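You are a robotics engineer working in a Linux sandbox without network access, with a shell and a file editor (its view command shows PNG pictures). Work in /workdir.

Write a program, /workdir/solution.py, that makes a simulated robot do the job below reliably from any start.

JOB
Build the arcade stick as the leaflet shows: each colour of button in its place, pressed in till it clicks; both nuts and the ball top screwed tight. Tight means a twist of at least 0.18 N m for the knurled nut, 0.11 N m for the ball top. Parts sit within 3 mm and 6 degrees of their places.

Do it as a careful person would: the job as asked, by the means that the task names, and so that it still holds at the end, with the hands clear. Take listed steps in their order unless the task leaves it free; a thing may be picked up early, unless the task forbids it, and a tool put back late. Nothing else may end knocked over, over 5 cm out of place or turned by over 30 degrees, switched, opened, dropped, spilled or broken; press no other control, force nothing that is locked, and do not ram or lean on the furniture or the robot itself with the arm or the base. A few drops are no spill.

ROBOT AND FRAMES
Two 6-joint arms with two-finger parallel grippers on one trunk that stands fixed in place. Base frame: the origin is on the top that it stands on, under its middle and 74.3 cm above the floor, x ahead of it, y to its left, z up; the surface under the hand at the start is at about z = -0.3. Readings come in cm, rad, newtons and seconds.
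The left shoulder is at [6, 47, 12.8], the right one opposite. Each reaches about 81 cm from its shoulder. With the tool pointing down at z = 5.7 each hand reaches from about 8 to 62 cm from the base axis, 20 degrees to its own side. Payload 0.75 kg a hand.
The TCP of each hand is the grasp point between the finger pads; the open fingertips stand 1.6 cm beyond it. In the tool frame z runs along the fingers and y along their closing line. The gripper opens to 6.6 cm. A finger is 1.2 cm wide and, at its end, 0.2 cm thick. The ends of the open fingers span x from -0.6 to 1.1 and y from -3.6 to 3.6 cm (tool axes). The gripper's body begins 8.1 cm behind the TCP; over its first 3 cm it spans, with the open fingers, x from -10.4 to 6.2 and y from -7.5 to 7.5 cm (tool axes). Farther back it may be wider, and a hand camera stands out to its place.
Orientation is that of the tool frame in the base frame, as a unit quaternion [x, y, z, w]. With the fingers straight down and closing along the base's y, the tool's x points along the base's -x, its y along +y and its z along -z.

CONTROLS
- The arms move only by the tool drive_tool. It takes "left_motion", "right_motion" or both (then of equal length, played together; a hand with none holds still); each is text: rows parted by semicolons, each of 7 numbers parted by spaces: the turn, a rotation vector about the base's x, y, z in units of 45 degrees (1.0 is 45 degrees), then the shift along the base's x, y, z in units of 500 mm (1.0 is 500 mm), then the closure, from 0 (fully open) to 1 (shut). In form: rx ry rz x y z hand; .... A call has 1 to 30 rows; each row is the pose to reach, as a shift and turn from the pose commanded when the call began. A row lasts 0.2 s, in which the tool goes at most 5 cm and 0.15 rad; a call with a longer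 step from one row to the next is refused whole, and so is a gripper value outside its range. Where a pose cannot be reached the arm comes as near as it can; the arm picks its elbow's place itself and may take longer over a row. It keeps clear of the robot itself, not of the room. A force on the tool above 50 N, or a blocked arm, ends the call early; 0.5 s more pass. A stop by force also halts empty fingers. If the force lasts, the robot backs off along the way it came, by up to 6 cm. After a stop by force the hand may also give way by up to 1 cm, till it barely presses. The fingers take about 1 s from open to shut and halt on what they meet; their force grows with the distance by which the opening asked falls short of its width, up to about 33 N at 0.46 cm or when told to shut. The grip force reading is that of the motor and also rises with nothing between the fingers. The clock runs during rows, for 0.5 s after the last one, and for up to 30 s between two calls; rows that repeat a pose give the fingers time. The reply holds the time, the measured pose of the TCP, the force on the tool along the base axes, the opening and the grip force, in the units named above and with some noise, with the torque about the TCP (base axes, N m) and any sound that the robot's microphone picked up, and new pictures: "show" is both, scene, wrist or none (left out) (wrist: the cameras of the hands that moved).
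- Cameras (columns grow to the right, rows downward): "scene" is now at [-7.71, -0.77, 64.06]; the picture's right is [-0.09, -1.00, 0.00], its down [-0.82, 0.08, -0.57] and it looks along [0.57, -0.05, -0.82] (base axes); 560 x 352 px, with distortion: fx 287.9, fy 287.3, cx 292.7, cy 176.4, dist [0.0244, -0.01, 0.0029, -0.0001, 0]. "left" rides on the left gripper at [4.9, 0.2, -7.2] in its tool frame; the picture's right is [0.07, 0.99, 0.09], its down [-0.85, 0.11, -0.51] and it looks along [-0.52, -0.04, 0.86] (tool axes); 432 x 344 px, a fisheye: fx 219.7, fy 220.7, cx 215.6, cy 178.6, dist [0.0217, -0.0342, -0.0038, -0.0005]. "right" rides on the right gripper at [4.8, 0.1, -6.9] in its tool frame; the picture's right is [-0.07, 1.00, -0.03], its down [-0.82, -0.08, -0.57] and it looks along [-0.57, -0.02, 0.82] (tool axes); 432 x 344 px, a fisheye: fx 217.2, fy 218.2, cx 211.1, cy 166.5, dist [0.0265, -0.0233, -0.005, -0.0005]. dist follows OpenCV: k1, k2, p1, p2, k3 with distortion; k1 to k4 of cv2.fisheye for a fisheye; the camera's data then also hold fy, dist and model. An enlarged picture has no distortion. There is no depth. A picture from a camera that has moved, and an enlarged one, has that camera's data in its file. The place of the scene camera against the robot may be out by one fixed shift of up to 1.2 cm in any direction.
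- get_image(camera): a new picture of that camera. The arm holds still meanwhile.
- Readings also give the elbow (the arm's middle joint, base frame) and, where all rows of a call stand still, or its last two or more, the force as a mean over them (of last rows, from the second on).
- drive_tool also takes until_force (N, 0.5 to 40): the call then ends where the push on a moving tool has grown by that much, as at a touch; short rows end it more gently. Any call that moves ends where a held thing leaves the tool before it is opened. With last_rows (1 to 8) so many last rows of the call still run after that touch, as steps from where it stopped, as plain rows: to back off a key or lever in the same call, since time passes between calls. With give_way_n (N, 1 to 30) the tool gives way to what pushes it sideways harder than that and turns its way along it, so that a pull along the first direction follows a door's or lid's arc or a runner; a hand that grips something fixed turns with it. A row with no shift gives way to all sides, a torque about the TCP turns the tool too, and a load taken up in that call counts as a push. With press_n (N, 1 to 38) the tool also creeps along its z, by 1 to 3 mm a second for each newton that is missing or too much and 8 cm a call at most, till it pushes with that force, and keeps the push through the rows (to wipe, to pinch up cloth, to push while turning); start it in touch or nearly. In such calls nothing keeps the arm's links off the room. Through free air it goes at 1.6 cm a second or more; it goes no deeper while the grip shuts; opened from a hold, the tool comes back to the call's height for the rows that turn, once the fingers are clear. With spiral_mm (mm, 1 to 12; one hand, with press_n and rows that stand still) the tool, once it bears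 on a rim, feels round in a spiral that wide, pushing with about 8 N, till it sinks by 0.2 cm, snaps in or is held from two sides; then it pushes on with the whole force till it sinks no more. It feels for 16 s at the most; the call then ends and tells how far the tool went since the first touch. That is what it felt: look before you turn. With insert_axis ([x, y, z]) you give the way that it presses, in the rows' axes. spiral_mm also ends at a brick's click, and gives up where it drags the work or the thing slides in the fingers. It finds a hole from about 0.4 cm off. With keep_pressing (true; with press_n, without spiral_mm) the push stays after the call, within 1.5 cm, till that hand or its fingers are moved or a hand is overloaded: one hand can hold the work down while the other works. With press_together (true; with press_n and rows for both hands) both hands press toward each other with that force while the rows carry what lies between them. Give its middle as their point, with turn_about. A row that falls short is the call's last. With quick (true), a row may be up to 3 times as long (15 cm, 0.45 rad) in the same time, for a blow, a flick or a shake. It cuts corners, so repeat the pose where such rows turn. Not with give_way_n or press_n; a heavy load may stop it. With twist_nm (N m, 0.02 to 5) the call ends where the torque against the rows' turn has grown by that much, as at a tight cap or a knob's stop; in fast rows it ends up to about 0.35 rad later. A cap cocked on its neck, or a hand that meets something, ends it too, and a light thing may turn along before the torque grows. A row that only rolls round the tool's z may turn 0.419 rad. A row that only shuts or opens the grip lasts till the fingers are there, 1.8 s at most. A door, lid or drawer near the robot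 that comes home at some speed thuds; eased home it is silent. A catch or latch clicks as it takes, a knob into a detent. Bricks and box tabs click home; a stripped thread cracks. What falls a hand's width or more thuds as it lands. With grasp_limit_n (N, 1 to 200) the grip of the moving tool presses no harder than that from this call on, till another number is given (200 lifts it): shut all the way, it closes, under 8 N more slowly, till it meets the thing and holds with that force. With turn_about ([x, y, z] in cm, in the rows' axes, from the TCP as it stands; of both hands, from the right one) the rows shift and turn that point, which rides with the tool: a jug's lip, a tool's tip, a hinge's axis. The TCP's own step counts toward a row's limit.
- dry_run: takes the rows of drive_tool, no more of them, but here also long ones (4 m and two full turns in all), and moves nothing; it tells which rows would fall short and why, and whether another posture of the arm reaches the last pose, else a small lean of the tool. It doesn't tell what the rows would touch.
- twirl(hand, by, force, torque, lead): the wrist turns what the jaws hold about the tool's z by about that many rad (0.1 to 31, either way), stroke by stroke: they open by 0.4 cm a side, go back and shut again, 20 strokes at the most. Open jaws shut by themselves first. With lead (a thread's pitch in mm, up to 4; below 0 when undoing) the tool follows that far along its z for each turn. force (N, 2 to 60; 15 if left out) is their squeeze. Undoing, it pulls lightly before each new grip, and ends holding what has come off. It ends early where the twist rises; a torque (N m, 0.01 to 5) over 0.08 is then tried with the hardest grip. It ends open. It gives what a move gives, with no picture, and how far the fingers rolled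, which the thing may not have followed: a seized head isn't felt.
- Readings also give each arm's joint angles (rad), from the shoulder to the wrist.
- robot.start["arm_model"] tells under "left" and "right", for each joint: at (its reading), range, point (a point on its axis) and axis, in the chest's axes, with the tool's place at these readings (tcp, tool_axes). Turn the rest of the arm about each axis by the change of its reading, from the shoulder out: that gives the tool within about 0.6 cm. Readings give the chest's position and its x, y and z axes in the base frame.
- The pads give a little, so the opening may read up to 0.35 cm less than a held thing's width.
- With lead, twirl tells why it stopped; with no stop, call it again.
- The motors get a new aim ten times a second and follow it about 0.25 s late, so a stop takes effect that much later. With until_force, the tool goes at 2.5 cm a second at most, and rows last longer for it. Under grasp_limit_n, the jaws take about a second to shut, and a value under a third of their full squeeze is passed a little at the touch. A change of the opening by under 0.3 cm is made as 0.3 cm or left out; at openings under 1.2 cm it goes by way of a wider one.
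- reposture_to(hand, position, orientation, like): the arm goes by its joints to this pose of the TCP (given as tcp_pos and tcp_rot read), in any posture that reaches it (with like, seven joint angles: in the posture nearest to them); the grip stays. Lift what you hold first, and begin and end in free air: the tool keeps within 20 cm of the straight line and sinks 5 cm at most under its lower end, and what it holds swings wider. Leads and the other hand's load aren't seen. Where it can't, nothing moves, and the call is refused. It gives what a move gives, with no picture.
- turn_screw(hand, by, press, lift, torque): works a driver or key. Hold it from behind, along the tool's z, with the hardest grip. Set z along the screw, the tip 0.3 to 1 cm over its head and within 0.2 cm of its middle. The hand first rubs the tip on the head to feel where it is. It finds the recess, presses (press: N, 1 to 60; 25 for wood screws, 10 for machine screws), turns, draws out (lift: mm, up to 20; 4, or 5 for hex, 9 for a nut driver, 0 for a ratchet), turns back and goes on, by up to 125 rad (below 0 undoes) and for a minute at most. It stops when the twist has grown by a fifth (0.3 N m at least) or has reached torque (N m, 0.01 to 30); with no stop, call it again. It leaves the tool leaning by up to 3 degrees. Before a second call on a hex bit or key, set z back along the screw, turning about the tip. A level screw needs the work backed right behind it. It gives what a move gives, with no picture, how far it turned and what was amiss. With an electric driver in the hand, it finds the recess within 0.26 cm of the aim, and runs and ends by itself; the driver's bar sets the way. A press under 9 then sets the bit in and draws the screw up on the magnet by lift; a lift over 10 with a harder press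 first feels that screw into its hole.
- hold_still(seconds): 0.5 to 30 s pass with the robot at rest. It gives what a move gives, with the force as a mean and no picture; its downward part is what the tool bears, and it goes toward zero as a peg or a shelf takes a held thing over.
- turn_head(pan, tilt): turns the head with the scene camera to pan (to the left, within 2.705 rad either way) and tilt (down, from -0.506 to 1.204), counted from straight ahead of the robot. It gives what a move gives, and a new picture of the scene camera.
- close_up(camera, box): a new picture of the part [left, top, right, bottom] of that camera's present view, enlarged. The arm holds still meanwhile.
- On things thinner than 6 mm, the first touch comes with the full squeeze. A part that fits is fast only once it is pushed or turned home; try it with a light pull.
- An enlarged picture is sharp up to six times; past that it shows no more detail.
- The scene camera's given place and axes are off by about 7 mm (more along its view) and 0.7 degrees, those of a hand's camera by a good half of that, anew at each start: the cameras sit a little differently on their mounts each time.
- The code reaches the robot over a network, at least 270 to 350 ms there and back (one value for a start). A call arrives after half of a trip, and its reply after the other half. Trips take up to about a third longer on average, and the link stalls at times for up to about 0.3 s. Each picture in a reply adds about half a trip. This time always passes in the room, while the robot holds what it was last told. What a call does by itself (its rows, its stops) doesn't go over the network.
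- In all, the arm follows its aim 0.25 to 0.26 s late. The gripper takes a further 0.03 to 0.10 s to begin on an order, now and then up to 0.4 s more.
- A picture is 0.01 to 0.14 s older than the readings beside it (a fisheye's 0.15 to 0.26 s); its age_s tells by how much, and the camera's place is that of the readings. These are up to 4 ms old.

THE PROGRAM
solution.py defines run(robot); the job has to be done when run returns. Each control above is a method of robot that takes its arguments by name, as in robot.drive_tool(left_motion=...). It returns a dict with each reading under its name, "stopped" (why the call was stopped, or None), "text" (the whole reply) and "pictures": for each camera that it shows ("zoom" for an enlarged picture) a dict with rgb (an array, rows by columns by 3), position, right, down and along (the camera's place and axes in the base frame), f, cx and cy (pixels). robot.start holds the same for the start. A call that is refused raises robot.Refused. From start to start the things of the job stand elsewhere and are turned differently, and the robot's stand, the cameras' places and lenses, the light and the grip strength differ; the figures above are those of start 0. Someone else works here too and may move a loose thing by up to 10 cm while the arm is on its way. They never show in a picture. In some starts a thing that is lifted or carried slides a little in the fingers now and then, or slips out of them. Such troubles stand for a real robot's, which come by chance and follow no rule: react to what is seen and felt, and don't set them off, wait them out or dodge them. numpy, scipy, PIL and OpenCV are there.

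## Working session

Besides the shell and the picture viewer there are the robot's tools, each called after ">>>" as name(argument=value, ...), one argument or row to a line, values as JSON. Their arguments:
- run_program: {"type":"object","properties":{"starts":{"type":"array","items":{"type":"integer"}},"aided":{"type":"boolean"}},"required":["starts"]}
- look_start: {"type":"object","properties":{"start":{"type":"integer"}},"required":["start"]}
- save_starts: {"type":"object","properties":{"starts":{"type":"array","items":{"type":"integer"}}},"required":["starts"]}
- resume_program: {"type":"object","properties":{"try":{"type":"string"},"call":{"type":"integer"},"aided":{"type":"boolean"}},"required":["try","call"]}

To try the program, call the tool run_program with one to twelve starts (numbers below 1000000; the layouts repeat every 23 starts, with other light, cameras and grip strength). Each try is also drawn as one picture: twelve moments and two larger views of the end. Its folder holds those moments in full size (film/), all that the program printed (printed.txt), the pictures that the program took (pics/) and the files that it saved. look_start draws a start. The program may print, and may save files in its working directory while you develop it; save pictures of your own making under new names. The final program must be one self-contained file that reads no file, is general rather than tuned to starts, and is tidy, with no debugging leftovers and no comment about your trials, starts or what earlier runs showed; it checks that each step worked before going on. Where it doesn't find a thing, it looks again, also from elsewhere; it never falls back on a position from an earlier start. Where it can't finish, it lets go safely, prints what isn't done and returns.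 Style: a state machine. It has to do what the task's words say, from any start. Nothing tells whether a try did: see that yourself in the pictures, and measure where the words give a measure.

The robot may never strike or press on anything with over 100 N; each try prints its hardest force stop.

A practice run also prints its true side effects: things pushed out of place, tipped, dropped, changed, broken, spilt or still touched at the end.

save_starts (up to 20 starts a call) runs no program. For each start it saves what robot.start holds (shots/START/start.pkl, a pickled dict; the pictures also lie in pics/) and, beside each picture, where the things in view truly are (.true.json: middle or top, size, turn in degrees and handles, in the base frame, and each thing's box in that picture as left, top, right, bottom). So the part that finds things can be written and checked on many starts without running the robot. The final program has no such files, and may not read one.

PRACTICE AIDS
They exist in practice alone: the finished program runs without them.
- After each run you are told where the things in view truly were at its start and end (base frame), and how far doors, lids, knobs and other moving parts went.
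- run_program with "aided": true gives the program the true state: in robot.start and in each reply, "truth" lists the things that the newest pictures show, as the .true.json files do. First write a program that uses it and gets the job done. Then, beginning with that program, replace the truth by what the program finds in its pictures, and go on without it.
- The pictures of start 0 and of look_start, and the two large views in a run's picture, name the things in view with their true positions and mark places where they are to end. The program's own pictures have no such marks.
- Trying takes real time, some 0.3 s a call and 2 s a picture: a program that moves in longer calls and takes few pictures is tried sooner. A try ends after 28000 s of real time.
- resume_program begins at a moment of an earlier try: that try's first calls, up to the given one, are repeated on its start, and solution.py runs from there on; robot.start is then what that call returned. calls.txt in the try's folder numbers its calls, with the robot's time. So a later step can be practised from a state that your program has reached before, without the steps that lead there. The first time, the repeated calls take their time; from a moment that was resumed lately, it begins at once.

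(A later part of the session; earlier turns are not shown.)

```bash
cd /workdir && wc -l src/*.py && cat src/30_kinematics.py src/32_arm.py
```

```text
    13 src/00_head.py
    80 src/10_geometry.py
   120 src/20_view.py
   163 src/22_shapes.py
   107 src/24_fitting.py
   104 src/26_kit.py
    71 src/30_kinematics.py
   265 src/32_arm.py
    35 src/33_head.py
    59 src/34_room.py
    83 src/40_calibration.py
    50 src/42_case.py
    67 src/43_leaflet.py
   105 src/44_parts.py
    98 src/50_bench.py
   199 src/52_planning.py
    63 src/60_moves.py
   252 src/62_handling.py
    66 src/64_screwing.py
   358 src/70_job.py
  2358 total
# --------------------------------------------------------------------------
# Kinematics of one arm
# --------------------------------------------------------------------------

MOVING_JOINTS = [0, 1, 3, 4, 5, 6]
STRAIGHTEST_ELBOW = 0.3


class Kinematics:
    """The chain of an arm, from the model that the robot gives."""

    def __init__(self, model, chest):
        self.rest = np.array(model["at"])[MOVING_JOINTS]
        self.limits = np.array(model["range"])[MOVING_JOINTS]
        self.points = np.array(model["point"])[MOVING_JOINTS] + chest
        self.axes = unit(np.array(model["axis"])[MOVING_JOINTS])
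        axes = Rotation.from_matrix(np.array(model["tool_axes"]).T).as_matrix()
        self.tool = pose(np.array(model["tcp"]) + chest, axes)
        self.shoulder = self.points[1]
        self.upper = length(self.points[2] - self.points[1])
        self.fore = length(self.points[4] - self.points[2])
        self.wrist = carry(inverse(self.tool), self.points[4])

    def chain(self, joints):
        """The tool's pose, and a point on each joint's axis with its direction."""
        frame, points, axes = np.eye(4), np.empty((6, 3)), np.empty((6, 3))
        for i, angle in enumerate(joints - self.rest):
            points[i] = frame[:3, :3] @ self.points[i] + frame[:3, 3]
            axes[i] = frame[:3, :3] @ self.axes[i]
            rotation = turn(self.axes[i] * angle)
            frame = frame @ pose(self.points[i] - rotation @ self.points[i], rotation)
        return frame @ self.tool, points, axes

    def forward(self, joints):
        return self.chain(joints)[0]

    def jacobian(self, joints, point=None):
        """The tool's pose, and how the joints move the TCP or another point that rides with it."""
        tool, points, axes = self.chain(joints)
        return tool, np.hstack([np.cross(axes, (tool[:3, 3] if point is None else point) - points), axes]).T

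    def solve(self, target, seed):
        """Joint angles near the seed that bring the tool to the target, or None."""
        joints = np.array(seed, float)
        for _ in range(40):
            tool, jacobian = self.jacobian(joints)
            miss = np.r_[target[:3, 3] - tool[:3, 3], turn_vector(target[:3, :3] @ tool[:3, :3].T)]
            if length(miss[:3]) < 1e-3 and length(miss[3:]) < 1e-4:
                return joints
            step = np.linalg.lstsq(jacobian, miss, rcond=1e-6)[0]
            joints += step / max(1.0, np.abs(step).max() / 0.4)
            joints[2] = max(joints[2], 0.02)
        return None

    def reach(self, target):
        """Joint angles with the elbow up that reach the target within their limits, or None."""
        wrist = carry(target, self.wrist) - self.shoulder
        cosine = (wrist @ wrist - self.upper**2 - self.fore**2) / (2 * self.upper * self.fore)
        if not -0.97 < cosine < math.cos(STRAIGHTEST_ELBOW):
            return None
        elbow = math.acos(cosine)
        bearing = math.atan2(wrist[1], wrist[0])
        shoulder = math.atan2(length(wrist[:2]), wrist[2]) - elbow / 2
        roll = wrap(bearing - math.atan2(-target[0, 1], target[1, 1]))
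        seed = [bearing * np.sign(self.axes[0, 2]), shoulder, elbow, 0.0, math.pi - shoulder - elbow,
                roll * np.sign(self.axes[5] @ self.tool[:3, 2])]
        joints = self.solve(target, seed)
        if joints is None or abs(joints[3]) > 1.2 or joints[4] < 0.3:
            return None
        inside = np.all((joints > self.limits[:, 0] + 0.12) & (joints < self.limits[:, 1] - 0.12))
        return joints if inside else None
# --------------------------------------------------------------------------
# Driving an arm whose joints stick and whose readings are offset
# --------------------------------------------------------------------------

FULL_OPENING = 6.6
FINGERTIP = 1.6
ROW_SHIFT, ROW_TURN = 3.0, 0.1
SHOULDER, WRIST, ROLL = 1, slice(3, 6), 5
JOINT_STIFFNESS = np.array([165.0, 180.0, 440.0, 68.0, 140.0, 30.0])


class Setback(Exception):
    """A step did not work out."""


class Stopped(Setback):
    """The robot ended a move early."""


class Link:
    """The robot and its newest readings."""

    def __init__(self, robot):
        self.robot = robot
        self.readings = dict(robot.start)
        self.clicks = 0

    def call(self, control, **arguments):
        try:
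            reply = getattr(self.robot, control)(**arguments)
        except self.robot.Refused as refusal:
            raise Setback(f"{control} was refused: {refusal}") from refusal
        self.readings.update(reply)
        self.clicks += bool(re.search(r"heard.*(snap|click)", reply["text"]))
        return reply

    def close_up(self, camera, middle, half, size):
        """An enlarged picture about a pixel; the box is kept inside the camera's picture."""
        half = np.minimum(half, np.array(size) / 2)
        middle = np.clip(middle, half, np.array(size) - half)
        box = [int(round(edge)) for edge in (*(middle - half), *(middle + half))]
        return View(self.call("close_up", camera=camera, box=box)["pictures"]["zoom"])


class Arm:
    """One arm. Poses and postures are true ones, unless they are named as told."""

    def __init__(self, link, side):
        self.link, self.side = link, side
        start = link.readings
        self.chain = Kinematics(start["arm_model"][side], start["chest position"])
        self.foot = self.chain.shoulder * [1, 1, 0]
        self.offsets, self.mount_error, self.slack = np.zeros((3, 6))
        self.tried_out, self.bad_stances = {}, []
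        self.closure = float(np.clip(1 - self.opening / FULL_OPENING, 0, 1))
        self.lens = View(start["pictures"][side])
        self.told_mount = inverse(self.told) @ self.lens.told

    def _read(self, name):
        return np.array(self.link.readings[f"{self.side}_{name}"], float)

    @property
    def told(self):
        return pose(self._read("tcp_pos"), Rotation.from_quat(self._read("tcp_rot")).as_matrix())

    @property
    def joints(self):
        coarse = self._read("joint angles")[MOVING_JOINTS]
        fine = self.chain.solve(self.told, coarse)
        return coarse if fine is None else fine

    @property
    def posture(self):
        return self.joints + self.offsets

    @property
    def tool(self):
        return self.chain.forward(self.posture)

    @property
    def mount(self):
        return nudged(self.told_mount, self.mount_error)

    @property
    def opening(self):
        return float(self._read("gripper_width"))

    @property
    def force(self):
        return self._read("ft_force")

    @property
    def twist(self):
        """The torque that resists a tightening turn."""
        return float(-self._read("moment") @ self.told[:3, 2])

    def bearing(self, point):
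        return math.atan2(point[1] - self.chain.shoulder[1], point[0] - self.chain.shoulder[0])

    def look(self, point=None, half_angle=0.55):
        """An enlarged picture of the hand's camera about a point, or about the fingertips."""
        point = carry(self.tool, Z * FINGERTIP) if point is None else point
        middle = self.lens.project_local(carry(inverse(self.tool @ self.mount), point))
        half = np.full(2, min(half_angle * self.lens.focal[0], self.lens.height / 2))
        return self.place(self.link.close_up(self.side, middle, half, (self.lens.width, self.lens.height)))

    def place(self, view):
        """Gives a picture of the hand's camera its true pose, and marks the fingers in it."""
        tool = self.tool
        view.pose = nudged(tool @ inverse(self.told) @ view.told, self.mount_error)
        for finger in Fingers(self.opening).both(Fingers.BODY):
            view.cover(carry(tool, finger))
        return view

    def _levers(self, posture):
        """How far the wrist stands out from the shoulder and from the elbow."""
        points = self.chain.chain(posture)[1]
        return np.linalg.norm((points[4] - points[1:3])[:, :2], axis=1)

    def dead_band(self, posture):
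        """How far each joint's aim must lead before the joint follows."""
        return np.array([2.6, 5.5 + 0.28 * self._levers(posture)[0], 7.8, 1.7, 2.9, 2.5]) * 1e-3

    def command(self, aim):
        """The pose to ask for, so that the joints tend to an aim under the arm's own weight."""
        shoulder, elbow = self._levers(aim)
        return self.chain.forward(aim - np.array([0, 0.56 * shoulder - 2.4, 0.19 * elbow, 0, 0, 0]) * 1e-3)

    def _aims(self, path):
        """Aims for told joint angles along a path, which lead each joint by its dead band."""
        headings, anchor = np.zeros_like(path), self.joints
        for row, joints in enumerate(path):
            moved = np.abs(joints - anchor) > 0.0012
            headings[row] = np.sign(joints - anchor) * moved
            anchor = np.where(moved, joints, anchor)
        for row in range(len(path) - 2, -1, -1):
            headings[row] = np.where(headings[row] == 0, headings[row + 1], headings[row])
        aims, slack = [], np.zeros(6)
        for joints, heading in zip(path, headings):
            slack = np.where(heading == 0, slack, heading * self.dead_band(joints))
            aims.append(joints + slack)
        return aims

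    def _send(self, poses):
        """Drives from the first of these commanded poses through the others."""
        route = [poses[0]]
        for goal in poses[1:]:
            last = route[-1]
            step = step_between(last, goal)
            longest_turn = 0.41 if length(step[:5]) < 0.002 else 0.14
            pieces = int(max(length(step[:3]) / 4.8, length(step[3:]) / longest_turn)) + 1
            route += [blend(last, goal, (i + 1) / pieces) for i in range(pieces)]
        for first in range(0, len(route) - 1, 30):
            motion = motion_text(route[first:first + 31], self.closure)
            reply = self.link.call("drive_tool", **{f"{self.side}_motion": motion})
            if reply["stopped"]:
                self.slack = np.zeros(6)
                raise Stopped(f"a move was stopped: {reply['stopped']}")

    def _drive(self, aims):
        self._send([self.command(aim) for aim in (self.joints + self.slack, *aims)])
        self.slack = aims[-1] - self.joints

    def follow(self, path, touching=False):
        """Moves through postures, one for each row. In free air, where it ends tells the slack anew."""
        before = self.joints
        path = np.array(path) - self.offsets
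        aims = self._aims(path)
        self._drive(aims)
        if not touching:
            after = self.joints
            band = self.dead_band(after)
            self.slack = np.clip(aims[-1] - np.where(np.abs(after - before) > 0.006, path[-1], after), -band, band)

    def line(self, start, goal, step=ROW_SHIFT):
        """Postures that take the tool straight from a posture to a pose, and slow at the end."""
        origin = self.chain.forward(start)
        way = step_between(origin, goal)
        path = [start]
        for share in eased(max(length(way[:3]), length(way[3:]) * ROW_SHIFT / ROW_TURN), step):
            path.append(self.chain.solve(blend(origin, goal, share), path[-1]))
            if path[-1] is None:
                raise Setback("a straight move leaves the arm's reach")
        return path[1:]

    def swing(self, start, goal):
        """Postures that turn the joints evenly from one posture to another."""
        poses = [self.chain.forward(start + (goal - start) * share) for share in np.linspace(0, 1, 5)]
        steps = [step_between(a, b) for a, b in zip(poses, poses[1:])]
        rows = int(sum(max(length(s[:3]) / ROW_SHIFT, length(s[3:]) / ROW_TURN) for s in steps) / 1.3) + 1
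        return [start + (goal - start) * (row + 1) / rows for row in range(rows)]

    def move(self, goal, step=ROW_SHIFT, touching=False):
        self.follow(self.line(self.posture, goal, step), touching)

    def sink(self, point, miss, dip, sway=0.0, touching=True):
        """Dips the shoulder alone, so that the tool bears lightly on what it meets.

        The wrist meanwhile makes up for a miss (x, y, yaw) of a point that rides with the tool,
        and sways that point about.
        """
        posture = self.posture
        jacobian = self.chain.jacobian(posture, point)[1][[0, 1, 5]]
        beats = np.arange(1, 19) * 2 * math.pi / 18 if sway else np.zeros(1)
        swaying = sway * np.c_[np.sin(3 * beats), 1.2 * np.sin(beats), 0.1 * np.sin(2 * beats)]
        shifts = np.vstack([swaying @ turn(Z * self.bearing(point)).T, np.zeros((3, 3))])
        path = np.tile(posture, (len(shifts), 1))
        path[:, WRIST] += np.linalg.solve(jacobian[:, WRIST], (shifts + miss - jacobian[:, SHOULDER] * dip / 2).T).T
        path[1:, SHOULDER] += dip
        self.follow(path, touching)

    def push(self, point, force):
        """Bears straight down with a point of the tool that is in touch."""
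        joints = self.joints
        lead = -self.chain.jacobian(self.posture, point)[1][2] / 100 * force / JOINT_STIFFNESS
        aim = joints + lead + np.sign(lead) * self.dead_band(joints) * (np.abs(lead) > 0.002)
        self._drive([*np.linspace(joints + self.slack, aim, 6)[1:], aim, aim])

    def roll(self, by, step, keep_aim=False):
        """Turns the hand about its axis in the sense that tightens. The other joints rest, or keep their aim."""
        aim, rows = self.joints, int(abs(by) / step) + 1
        aim += self.slack * (1 if keep_aim else np.eye(6)[ROLL])
        shares = np.minimum(np.arange(rows + 2) / rows, 1)
        self._drive([aim - np.eye(6)[ROLL] * by * share for share in shares])

    def admits(self, tool, lift):
        """Whether the robot lets the tool come down to a pose, with a little room to spare toward its body."""
        key = (np.rint(tool / [0.1, 0.1, 0.1, 0.2]) + 0.0).tobytes()
        if key not in self.tried_out:
            inward = min((self.foot - tool[:3, 3], -tool[:3, 3]), key=length) * [1, 1, 0]
            postures = [self.chain.reach(shifted(tool, 0.3 * unit(inward) + Z * height)) for height in (lift, 0)]
            if any(posture is None for posture in postures):
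                return False
            high, low = np.array(postures) - self.offsets
            aims = [*np.linspace(self.joints + self.slack, high, 14), *np.linspace(high, low, 4)]
            motion = motion_text([self.command(aim) for aim in aims], self.closure)
            self.tried_out[key] = "fall short" not in self.link.call("dry_run", **{f"{self.side}_motion": motion})["text"]
        return self.tried_out[key]

    def open_to(self, opening):
        """Sets the opening that the fingers take up during the next move."""
        self.closure = float(np.clip(1 - opening / FULL_OPENING, 0, 1))

    def grip(self, opening):
        self.open_to(opening)
        self._drive([self.joints + self.slack] * 2)


def motion_text(poses, closure):
    """The rows that lead from the first pose through the others."""
    rows, turned = [], np.zeros(3)
    for goal in poses[1:]:
        short = turn_vector(goal[:3, :3] @ poses[0][:3, :3].T)
        turned = min((short, short - 2 * math.pi * unit(short)), key=lambda way: length(way - turned))
        rows.append((*(turned / (math.pi / 4)), *((goal - poses[0])[:3, 3] / 50), closure))
    return "; ".join(" ".join(f"{value:.6f}" for value in row) for row in rows)


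def eased(distance, step):
    """Shares of a way, row by row, with ever shorter steps toward its end."""
    left, stride = [0.0, 0.0], min(0.04, step)
    while left[-1] + stride < distance:
        left.append(left[-1] + stride)
        stride = min(2.4 * stride, step)
    return 1 - np.array(left[::-1]) / max(distance, 1e-9)
```

```bash
cd /workdir && cat src/52_planning.py src/60_moves.py
```

```text
# --------------------------------------------------------------------------
# Planning grips and routes
# --------------------------------------------------------------------------

LEANS = (0.0, 0.08, 0.16, -0.16, 0.26, -0.26, 0.38, -0.38, 0.52)
# A grip is a lean, and how far short of a part's middle the fingers stay. Short grips only serve
# to fetch a part from close by the robot's body.
FITTING_GRIPS = [(lean, 0.0) for lean in LEANS]
FETCHING_GRIPS = FITTING_GRIPS + [(-0.52, 0.0), *itertools.product((-0.38, -0.52, -0.66), (0.35, 0.7))]
LEAN_COST, RELAY_COST = 8.0, 4.0
GRIP_DEPTH = 0.8
# After three quarters of a turn the fingers close across their last line, and so centre the hand both ways.
FULL_STROKE = 1.5 * math.pi
HARMLESS_LEAN = 0.09
LONGEST_REACH = 70.0
HOVER = 1.3
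DESCENT = 3.5  # after so long a way straight down, the joints stick in a way that can be foreseen


@dataclass
class Carry:
    """A plan to take a part from one pose to another; hold is the tool's pose in the part's frame."""

    cost: float
    arm: Arm
    part: Part
    hold: np.ndarray
    source: np.ndarray
    target: np.ndarray
    step: Step = None


def hold_for(kind, scale, lean, skew=0.0, short=0.0):
    """The tool's pose in the frame of a part that it holds, leaning about the fingers' closing line."""
    rotation = turn(-Y * lean) @ DOWN
    height = kind.tips * scale + GRIP_DEPTH * math.cos(lean) + 0.6 * abs(math.sin(lean))
    return upright(Z * height, skew) @ pose(X * short - rotation @ Z * (FINGERTIP - GRIP_DEPTH), rotation)


def stance_cost(arm, tool, lift, fingers, obstacles):
    """How awkward it is to bring the tool down to a pose from some way above it."""
    high = arm.chain.reach(shifted(tool, Z * lift))
    low = None if high is None else arm.chain.reach(tool)
    if low is None:
        return math.inf
    room = min(clearance(arm_balls(arm, posture, fingers), obstacles) for posture in (low, (low + high) / 2))
    spare = leeway(arm, low)
    if room < 0.1 or spare < -GUARD_DOUBT / 2:
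        return math.inf
    failures = sum(length(step_between(tool, bad) * [0.5, 0.5, 0.5, 5, 5, 3]) < 1 for bad in arm.bad_stances)
    return (2.0 * max(1.5 - room, 0) ** 2 + 2.0 * max(GUARD_DOUBT + 0.5 - spare, 0) ** 2
            + 4.0 * max(0.6 - high[2], 0) + 0.15 * low[5] ** 2 + 4.0 * failures)


def best_stance(arm, kind, frame, hold, lift, opening, obstacles):
    """The cost and the pose of the handiest among a part's poses that look the same."""
    fingers = finger_balls(min(opening, FULL_OPENING))
    first = 0.0 if kind.period else arm.bearing(frame[:3, 3]) - yaw_of(frame)
    frames = [nudged(frame, (0, 0, 0, 0, 0, first + yaw)) for yaw in np.arange(0, 6.28, kind.period or math.pi / 8)]
    stances = sorted(((stance_cost(arm, turned @ hold, lift, fingers, obstacles), turned) for turned in frames),
                     key=lambda stance: stance[0])
    for cost, turned in stances[:3]:
        tool = turned @ hold
        if cost < math.inf and (leeway(arm, arm.chain.reach(tool)) > GUARD_DOUBT + 0.5 or arm.admits(tool, lift)):
            return cost, turned
    return math.inf, None


def hover_lift(part, scale):
    """How far over its grip on a part the hand stops to look at it."""
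    return part.shape.height - part.kind.tips * scale + 2.2


def plan_carry(bench, arm, part, target, step=None, source=None):
    """The best way for one arm to take a part to its seat, or to a pose on the table, or None."""
    kind, best = part.kind, None
    source = part.frame if source is None else source
    if max(length((frame[:3, 3] - arm.chain.shoulder)[:2]) for frame in (source, target)) > LONGEST_REACH:
        return None
    width = kind.width * bench.scale
    drop = 2.0 if step is None else (step.entry + HOVER - lowest_held(step)) * bench.scale + 0.1
    at_source, at_target = bench.obstacles(part), bench.obstacles(part, step)
    for (lean, short), skew in itertools.product(FITTING_GRIPS if step else FETCHING_GRIPS, kind.skews):
        cost = LEAN_COST * (abs(lean) + short) + abs(skew)
        if best and cost > best.cost:
            continue
        hold = hold_for(kind, bench.scale, lean, skew, short)
        put_cost, put = best_stance(arm, kind, target, hold, drop, width + 0.8, at_target)
        if put_cost == math.inf:
            continue
        take_cost, take = best_stance(arm, kind, source, hold, hover_lift(part, bench.scale), width + 1.4, at_source)
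        cost += put_cost + take_cost
        if cost < (best.cost if best else math.inf):
            best = Carry(cost, arm, part, hold, take, put, step)
    return best


def lowest_floor(step):
    """The height over the panel of what lies round a part's seat."""
    return 0.5 if step.home > 0.4 else 0.0


def lowest_held(step):
    """The least height of a part's foot over the panel at which the fingers still have room."""
    return max(step.home, lowest_floor(step) - step.kind.tips + 0.1)


def plan_fitting(bench, arms, part, step, source=None):
    target = bench.seat(step, lowest_held(step))
    return cheapest(plan_carry(bench, arm, part, target, step, source) for arm in arms)


def free_spots(bench, part, near):
    """Poses on the table with room all round for a part, the nearest to a point first."""
    obstacles = [thing for thing in bench.obstacles(part) if thing[0] is not TABLE_TOP]
    spots = grid(np.arange(6.0, 50, 3), np.arange(-36.0, 37, 3), (bench.table,), 0)[:, :3]
    room = np.array([clearance((spot[None] + Z, np.array([part.shape.radius])), obstacles) for spot in spots])
    costs = np.linalg.norm((spots - near)[:, :2], axis=1) - 4 * room
    return [upright(spots[i]) for i in np.argsort(costs) if room[i] > 1.5]


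def plan_relay(bench, arms, part, step):
    """The best way to put a part on a spot from which an arm can take it on to its seat, or None."""
    givers = [arm for arm in arms if plan_carry(bench, arm, part, part.frame)]
    nearby = part.spot + 12 * unit(30 * X - part.spot)
    spots = free_spots(bench, part, nearby)[:9:3] + free_spots(bench, part, 18 * X)[:30:3] if givers else []
    plans = []
    for spot, yaw in itertools.product(spots, np.arange(0, part.kind.period or 0.1, math.pi / 4)):
        target = nudged(spot, (0, 0, 0, 0, 0, yaw))
        onward = plan_fitting(bench, arms, part, step, source=target)
        plan = onward and cheapest(plan_carry(bench, arm, part, target) for arm in givers)
        if plan:
            plan.cost += RELAY_COST + onward.cost
            plans.append(plan)
            if onward.cost < 2.5:
                break
    return cheapest(plans)


def plan_setting_down(bench, arm, part, hold):
    """A pose on the table for a part that is in the hand."""
    for spot in free_spots(bench, part, arm.tool[:3, 3] + 15 * unit(arm.foot - arm.tool[:3, 3]))[::2]:
        put = best_stance(arm, part.kind, spot, hold, 2.0, FULL_OPENING, bench.obstacles())[1]
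        if put is not None and length(spot[:3, 3] - arm.foot) > 22:
            return put
    raise Setback(f"there is no room to put the {part.kind.name} down")


def plan_turning(bench, arm, step):
    """The angle of the strokes in which an arm can screw a part, and the tool's pose where they begin."""
    foot = bench.seat(step, step.home + 0.1)[:3, 3]
    lift = bench.shapes[step.kind].height - step.kind.tips * bench.scale + 1.5
    for lean in np.arange(0, max(LEANS), 0.02):
        tool = upright(foot, arm.bearing(foot)) @ hold_for(step.kind, bench.scale, lean)
        if arm.chain.reach(shifted(tool, Z * lift + 0.3 * unit(foot - arm.foot))) is not None:
            stroke = FULL_STROKE if lean < HARMLESS_LEAN else 2 * math.asin(HARMLESS_LEAN / lean)
            return stroke, nudged(tool, (0, 0, 0, 0, 0, -stroke / 2)), lift
    return 0.0, None, lift


def cheapest(plans):
    return min(filter(None, plans), key=lambda plan: plan.cost, default=None)


def raised(arm, posture, height, drawn_in):
    """The tool's pose at a height over a posture, as far out as the arm easily reaches there."""
    tool = arm.chain.forward(posture)
    inward = (arm.chain.shoulder - tool[:3, 3]) * [1, 1, 0]
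    for back in np.arange(min(drawn_in, max(length(inward) - 28, 0)), 30):
        goal = shifted(tool, Z * max(height - tool[2, 3], 0) + unit(inward) * back)
        joints = arm.chain.solve(goal, posture)
        if joints is not None and joints[2] >= min(posture[2], 0.5) - 0.01:
            return goal
    raise Setback("the hand cannot be raised")


def route(arm, goal, load, obstacles):
    """Postures that take the tool up, over all obstacles, and down to a pose."""
    start, end = arm.posture, arm.chain.reach(goal)
    if end is None:
        raise Setback("a pose is out of reach")

    def room(postures):
        return min(clearance(arm_balls(arm, posture, load), obstacles) for posture in postures)

    best = (-math.inf, None)
    for height, drawn_in in ((7, 0), (10, 0), (13, 0), (17, 0), (21, 0), (21, 10), (27, 20)):
        up = arm.line(start, raised(arm, start, height, drawn_in))
        over = arm.chain.solve(raised(arm, end, max(height, goal[2, 3] + DESCENT), drawn_in), end)
        across = arm.swing(up[-1], over) + [over]
        down = arm.line(over, goal)
        margin = min(room(across) - 2.2, room(up) - min(room([start]), 1.0) + 0.3,
                     room(down) - min(room([end]), 1.0) + 0.3)
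        best = max(best, (margin, up + across + down), key=lambda option: option[0])
        if margin > 0:
            break
    if best[0] < -1.2:
        raise Setback("there is no free way for the hand")
    return best[1]
# --------------------------------------------------------------------------
# Moves of a hand
# --------------------------------------------------------------------------

DIP = 0.006  # how far the shoulder's aim leads when the hand feels its way down


def travel(arm, goal, obstacles, load=()):
    """Takes the hand through free air to a pose; load is the balls that make up what it holds."""
    arm.follow(route(arm, goal, np.vstack([finger_balls(arm.opening), *load]), obstacles))


def park(arm, obstacles):
    """Takes the hand out of the way of the other hand and of the head's camera."""
    goal = pose([30.0, 1.25 * arm.chain.shoulder[1], 27.0], DOWN)
    if length(step_between(arm.tool, goal)[:3]) > 6:
        travel(arm, goal, obstacles)


def rise(arm, height):
    """Lifts the TCP to a height, however deep its last command lay."""
    goal = raised(arm, arm.posture, height, 0)
    for _ in range(7):
        if arm.tool[2, 3] > height - 0.4:
            return
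        arm.move(goal, 1.5)
    raise Setback("the hand does not come up")


def settle(arm, goal, aside, height, tries=5):
    """Repeats a move until the tool rests near enough to a pose, and tells whether it does."""
    for _ in range(tries):
        arm.move(goal, 1.2)
        miss = arm.tool[:3, 3] - goal[:3, 3]
        if miss[2] > 0.7:
            raise Setback("something is in the hand's way")
        if length(miss[:2]) < aside and abs(miss[2]) < height:
            return True
    return False


def touch_down(arm):
    """Lowers the hand, which is all but in touch, till it bears lightly on what lies under it."""
    for _ in range(5):
        height = arm.tool[2, 3]
        arm.sink(carry(arm.tool, Z * FINGERTIP), np.zeros(3), 1.3 * DIP)
        if arm.tool[2, 3] > height - 0.08:
            return


def viewpoint(arm, target, back, aside, height, roll, obstacles):
    """A pose from which the hand's camera sees a point, as near as can be to the one described."""
    foot, bearing = arm.foot, arm.bearing(target)
    distance = length((target - foot)[:2]) - back
    for nearer in range(0, 24, 2):
        tool = pose(foot + turn(Z * bearing) @ [distance - nearer, aside, height], turn(Z * (bearing + roll)) @ DOWN)
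        lean = turn_vector(turn_between(tool[:3, :3] @ [-0.4, 0, 0.92], target - carry(tool, arm.mount[:3, 3])))
        tool = pose(tool[:3, 3], turn(lean * 0.55 / max(length(lean), 0.55)) @ tool[:3, :3])
        posture = arm.chain.reach(tool)
        if posture is not None and posture[2] > 0.6 \
                and clearance(arm_balls(arm, posture, finger_balls(FULL_OPENING)), obstacles) > 3:
            return tool
    return None
```

```bash
cd /workdir && cat src/62_handling.py
```

```text
# --------------------------------------------------------------------------
# Handling one part, from the table to its seat
# --------------------------------------------------------------------------

# Where a part that catches is tried next, along and across the arm.
PROBES = ((0.0, 0.0), (0.15, 0.0), (-0.15, 0.12), (0.0, -0.24), (-0.15, 0.12))
PRESS_FORCES = (12.0, 22.0, 29.0, 35.0)


class Handling:
    """Carries out a plan. While the part is held, grip is its pose in the tool's frame."""

    def __init__(self, bench, plan):
        self.bench, self.plan = bench, plan
        self.arm, self.part, self.step, self.kind = plan.arm, plan.part, plan.step, plan.part.kind
        self.width = self.kind.width * bench.scale
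        self.grip = None
        self.amends, self.tries = np.zeros(3), 0

    @property
    def holding(self):
        return self.grip is not None and self.arm.closure == 1 and self.arm.opening > 0.4 * self.width

    @property
    def held(self):
        return self.arm.tool @ self.grip

    def at_height(self, frame, height):
        """A pose of the part slid along the camera's line of sight, on which a picture tells least."""
        sight = carry(frame, Z * self.part.shape.height / 2) - carry(self.arm.tool, self.arm.mount[:3, 3])
        return shifted(frame, sight / sight[2] * (height - frame[2, 3]))

    def hover(self):
        lift = hover_lift(self.part, self.bench.scale)
        self.arm.open_to(FULL_OPENING)
        travel(self.arm, shifted(self.plan.source @ self.plan.hold, Z * lift), self.bench.obstacles())

    def approach(self):
        """Hovers over the part and looks at it. Tells whether it still lies as planned."""
        arm, part, plan = self.arm, self.part, self.plan
        self.hover()
        seen = self.bench.sight_part(arm.look(part.middle, 0.65), part, plan.source)
        if seen is None:
            self.bench.loose.remove(part)
            return False
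        frame = self.kind.facing_like(seen.frame, plan.source)
        if frame[2, 3] < self.bench.table + 0.9:
            frame = self.at_height(frame, self.bench.table)
        moved = step_between(plan.source, frame)
        part.frame = plan.source = frame
        return length(moved[:2]) < 1.2 and abs(moved[5]) < 0.25

    def take(self, floor):
        """Grips and lifts the part; the fingertips go no lower than the floor."""
        arm, part, plan = self.arm, self.part, self.plan
        goal = plan.source @ plan.hold
        on_floor = lowest_tip(goal) < floor
        goal = shifted(goal, Z * max(floor + 0.1 - lowest_tip(goal), 0))
        clear = carry(plan.source, Z * part.shape.height)[2] + 0.4 - lowest_tip(goal)
        opening = min(self.width + 1.4, FULL_OPENING)
        arm.open_to(opening)
        settle(arm, shifted(goal, Z * clear), min(0.25, (opening - self.width) / 4), 0.3)
        settle(arm, goal, 0.15, 0.1 if part.shape.height < 1.6 and not on_floor else 0.2, tries=4)
        if on_floor:
            touch_down(arm)
        grip = inverse(arm.tool) @ plan.source
        arm.grip(0)
        if abs(arm.opening + 0.15 - self.width) > 0.4:
            raise Setback(f"the fingers did not close on the {self.kind.name}")
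        self.grip = shifted(grip, -Y * grip[1, 3])
        self.bench.loose.remove(part)
        rise(arm, goal[2, 3] + hover_lift(part, self.bench.scale))
        self.sight_held(arm.look(carry(self.held, Z), 0.6), trust=0)

    def sight_held(self, view, trust=0.15):
        """Finds how the part sits in the fingers; trust is the start that the known grip has over a new one."""
        if not self.holding:
            raise Setback(f"the {self.kind.name} has left the fingers")
        shape, twist = self.part.shape, 0.01 if self.kind.period else 1e-4
        kept = refine(view, shape, self.held, (0.01, 0.01, 0.01, 0.002, 0.002, twist / 5), reaches=(2, 2))
        fit = track(view, shape, self.held, (0.2, 0.1, 0.15, 0.015, 0.02, twist), 0.6)
        if fit.support < 0.65:
            slid = track(view, shape, self.held, (0.8, 0.1, 0.4, 0.015, 0.06, twist), 1.6)
            fit = slid if slid.support > fit.support + 0.15 else fit
        if fit.support < kept.support + trust * (1 - kept.support) / 0.4:
            fit = kept
        held = self.at_height(fit.frame, self.held[2, 3]) if self.kind is BALL else fit.frame
        self.grip = inverse(self.arm.tool) @ held
        return fit

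    def sight(self):
        """Finds the part and the case in one picture, so that the camera's errors cancel out."""
        view = self.arm.look(carry(self.arm.tool, [-0.5, 0, 2.5]), 0.72)
        self.sight_held(view)
        self.bench.sight_case(view, [(self.part.shape, self.held)])

    def carry_to(self, goal):
        hull = carry(self.grip, np.vstack([piece.hull()[::4] for piece in self.part.shape.solids]))
        travel(self.arm, goal, self.bench.obstacles(), np.c_[hull, np.zeros(len(hull))])

    def seat(self, height):
        """The pose that the part is to have when its foot is at a height over the panel."""
        return self.kind.facing_like(shifted(self.bench.seat(self.step, height), self.amends), self.plan.target)

    def tool_at(self, height):
        return self.seat(height) @ inverse(self.grip)

    def offset(self):
        """What the part lacks to stand over its seat (x, y, yaw), and the height of its foot."""
        held = self.held
        height = (inverse(self.seat(0)) @ held)[2, 3] / self.bench.scale
        seat = self.seat(height)
        yaw = yaw_of(inverse(held) @ seat) if self.kind.period else 0.0
        return np.r_[(seat - held)[:2, 3], yaw], height

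    def insert(self):
        """Brings the part down into its seat as far as the fingers allow."""
        arm, step = self.arm, self.step
        self.tries += 1
        self.carry_to(self.tool_at(step.entry + HOVER))
        self.sight()
        if step.entry not in step.ledges:
            settle(arm, self.tool_at(step.entry + 0.4), 0.15, 0.3)
        for ledge in step.ledges:
            if self.offset()[1] > ledge + 0.7:
                settle(arm, self.tool_at(ledge + 0.4), 0.2, 0.2, tries=3)
                self.sight()
            if self.kind is GATE:
                self.centre_over(ledge, tries=20)
                return
            if self.kind is BALL:
                self.sound(ledge)
            self.centre_over(ledge, tries=4)
            self.feel_past(ledge)
        if self.kind in TWISTS:
            self.catch_thread()
        else:
            arm.move(self.tool_at(lowest_held(step)), 0.6, touching=True)

    def centre_over(self, ledge, tries):
        """Brings the part to rest right over its seat, with its foot all but down at a ledge."""
        for attempt in range(tries):
            miss, height = self.offset()
            centred = length(miss * [1, 1, self.part.shape.core]) < 0.04 + 0.002 * attempt
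            if height < ledge + (0.12 if centred else -0.12):
                return
            self.arm.sink(self.held[:3, 3], miss, DIP * np.clip((height - ledge - 0.08) / 0.3, 0, 1), touching=False)

    def sound(self, ledge):
        """Touches a ledge with the part's foot, beside its bore, to learn the ledge's height exactly."""
        aside = 0.45 * self.arm.tool[:3, 1]
        settle(self.arm, shifted(self.tool_at(ledge + 0.4), aside), 0.1, 0.15)
        touch_down(self.arm)
        self.amend(ledge)
        self.arm.move(shifted(self.arm.tool, 0.4 * Z), 0.4)
        settle(self.arm, self.tool_at(ledge + 0.4), 0.2, 0.2, tries=3)

    def feel_past(self, ledge):
        """Lets the part sink past a ledge, and sways it while it rests there."""
        stalls = 0
        while stalls < 5:
            miss, height = self.offset()
            if height < ledge - (0.22 if self.kind is BALL else 0.4):
                return
            self.arm.sink(self.held[:3, 3], miss, DIP * min(1 + 0.3 * stalls, 2), 0.05 * stalls * (stalls > 1))
            stalls = stalls + 1 if self.offset()[1] > height - 0.08 else 0
        self.amend(ledge)
        self.amends += turn(Z * self.arm.bearing(self.held[:3, 3]))[:, :2] @ PROBES[(self.tries - 1) % len(PROBES)]
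        raise Setback(f"the {self.kind.name} catches on its way in")

    def amend(self, ledge):
        """Corrects the seat's place by the height at which the part has come to rest on a ledge."""
        error = (self.held - self.at_height(self.held, self.seat(ledge)[2, 3]))[:3, 3]
        self.amends += error * min(1, 0.5 / max(length(error), 1e-6))

    def catch_thread(self):
        """Lets the part sink onto its thread, and turns it till it holds."""
        touch_down(self.arm)
        lean = max(math.pi - tilt_of(self.arm.tool), 0.06)
        angle = min(HARMLESS_LEAN / lean, self.arm.joints[ROLL] + 2.9)
        for _ in range(3):
            if abs(self.arm.twist) < 0.2:
                self.arm.roll(angle / 3, 0.2, keep_aim=True)

    def free_height(self):
        """A height of the TCP at which the part in the hand is clear of its seat."""
        over_seat = self.tool_at(self.step.entry + HOVER)[2, 3] if self.step else 0.0
        return max(self.arm.tool[2, 3] + 1.5, over_seat)

    def let_go(self, height):
        """Opens the fingers, and lifts the TCP to a height."""
        self.arm.grip(self.width + 0.8)
        self.grip = None
        rise(self.arm, height)

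    def leave_seat(self):
        self.let_go(self.tool_at(self.step.entry + HOVER)[2, 3])
        self.amends = np.zeros(3)

    def set_down(self):
        """Stands the part on the table."""
        hold = inverse(self.grip)
        goal = (plan_setting_down(self.bench, self.arm, self.part, hold) if self.step else self.plan.target) @ hold
        goal = shifted(goal, Z * max(self.bench.table - lowest_tip(goal), 0))
        self.carry_to(shifted(goal, 2 * Z))
        settle(self.arm, shifted(goal, 0.5 * Z), 0.4, 0.2)
        self.arm.move(shifted(goal, -0.15 * Z), 0.3, touching=True)
        held = self.held
        self.part.frame = upright([*held[:2, 3], self.bench.table], yaw_of(held))
        self.bench.loose.append(self.part)
        self.let_go(goal[2, 3] + hover_lift(self.part, self.bench.scale))

    def press(self):
        """Presses the button with the shut fingers, harder and harder, till it clicks."""
        arm, clicks = self.arm, self.arm.link.clicks
        tool = self.seat(self.step.home) @ self.plan.hold
        tip = np.array([0.22 - 0.5 * np.clip(tool[2, 0] / 0.08, -1, 1), 0.0, FINGERTIP])
        cap = carry(self.seat(self.step.home + 0.2), Z * self.part.shape.height)
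        touch = pose(cap - tool[:3, :3] @ tip, tool)
        arm.grip(0)
        if length(step_between(arm.tool, tool)[3:]) > 0.15:
            travel(arm, shifted(touch, 2.0 * Z), self.bench.obstacles())
        settle(arm, shifted(touch, 0.4 * Z), 0.2, 0.2)
        arm.move(shifted(touch, -0.2 * Z), 0.3, touching=True)
        for force in PRESS_FORCES:
            if arm.link.clicks == clicks:
                arm.push(carry(arm.tool, tip), force)
        rise(arm, touch[2, 3] + 2.0)

    def look_from(self, roll):
        """Takes the empty hand over the seat, turned by an angle."""
        seat, obstacles = self.bench.seat(self.step, self.step.entry)[:3, 3], self.bench.obstacles()
        tool = viewpoint(self.arm, seat, 1.0, 0.0, seat[2] + 6.5, roll, obstacles)
        if tool is not None:
            self.arm.open_to(FULL_OPENING)
            travel(self.arm, tool, obstacles)

    def sight_seated(self):
        """The pose in which the part stands at its seat, or None if it is not there."""
        self.arm.grip(FULL_OPENING)
        view = self.arm.look(self.seat(self.step.home)[:3, 3], 0.72)
        self.bench.sight_case(view)
        seat = self.seat(self.step.home)
        spread = (0.08, 0.08, 0.3, 0.02, 0.02, 0.02 if self.kind.period else 1e-4)
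        fit = max((refine(view, self.part.shape, shifted(seat, Z * height), spread)
                   for height in np.arange(-0.2, self.step.entry - self.step.home + 0.3, 0.2)),
                  key=lambda fit: fit.support)
        return fit.frame if fit.support > 0.45 else None


def lowest_tip(tool):
    return carry(tool, Fingers.BODY[:2])[:, 2].min()
```

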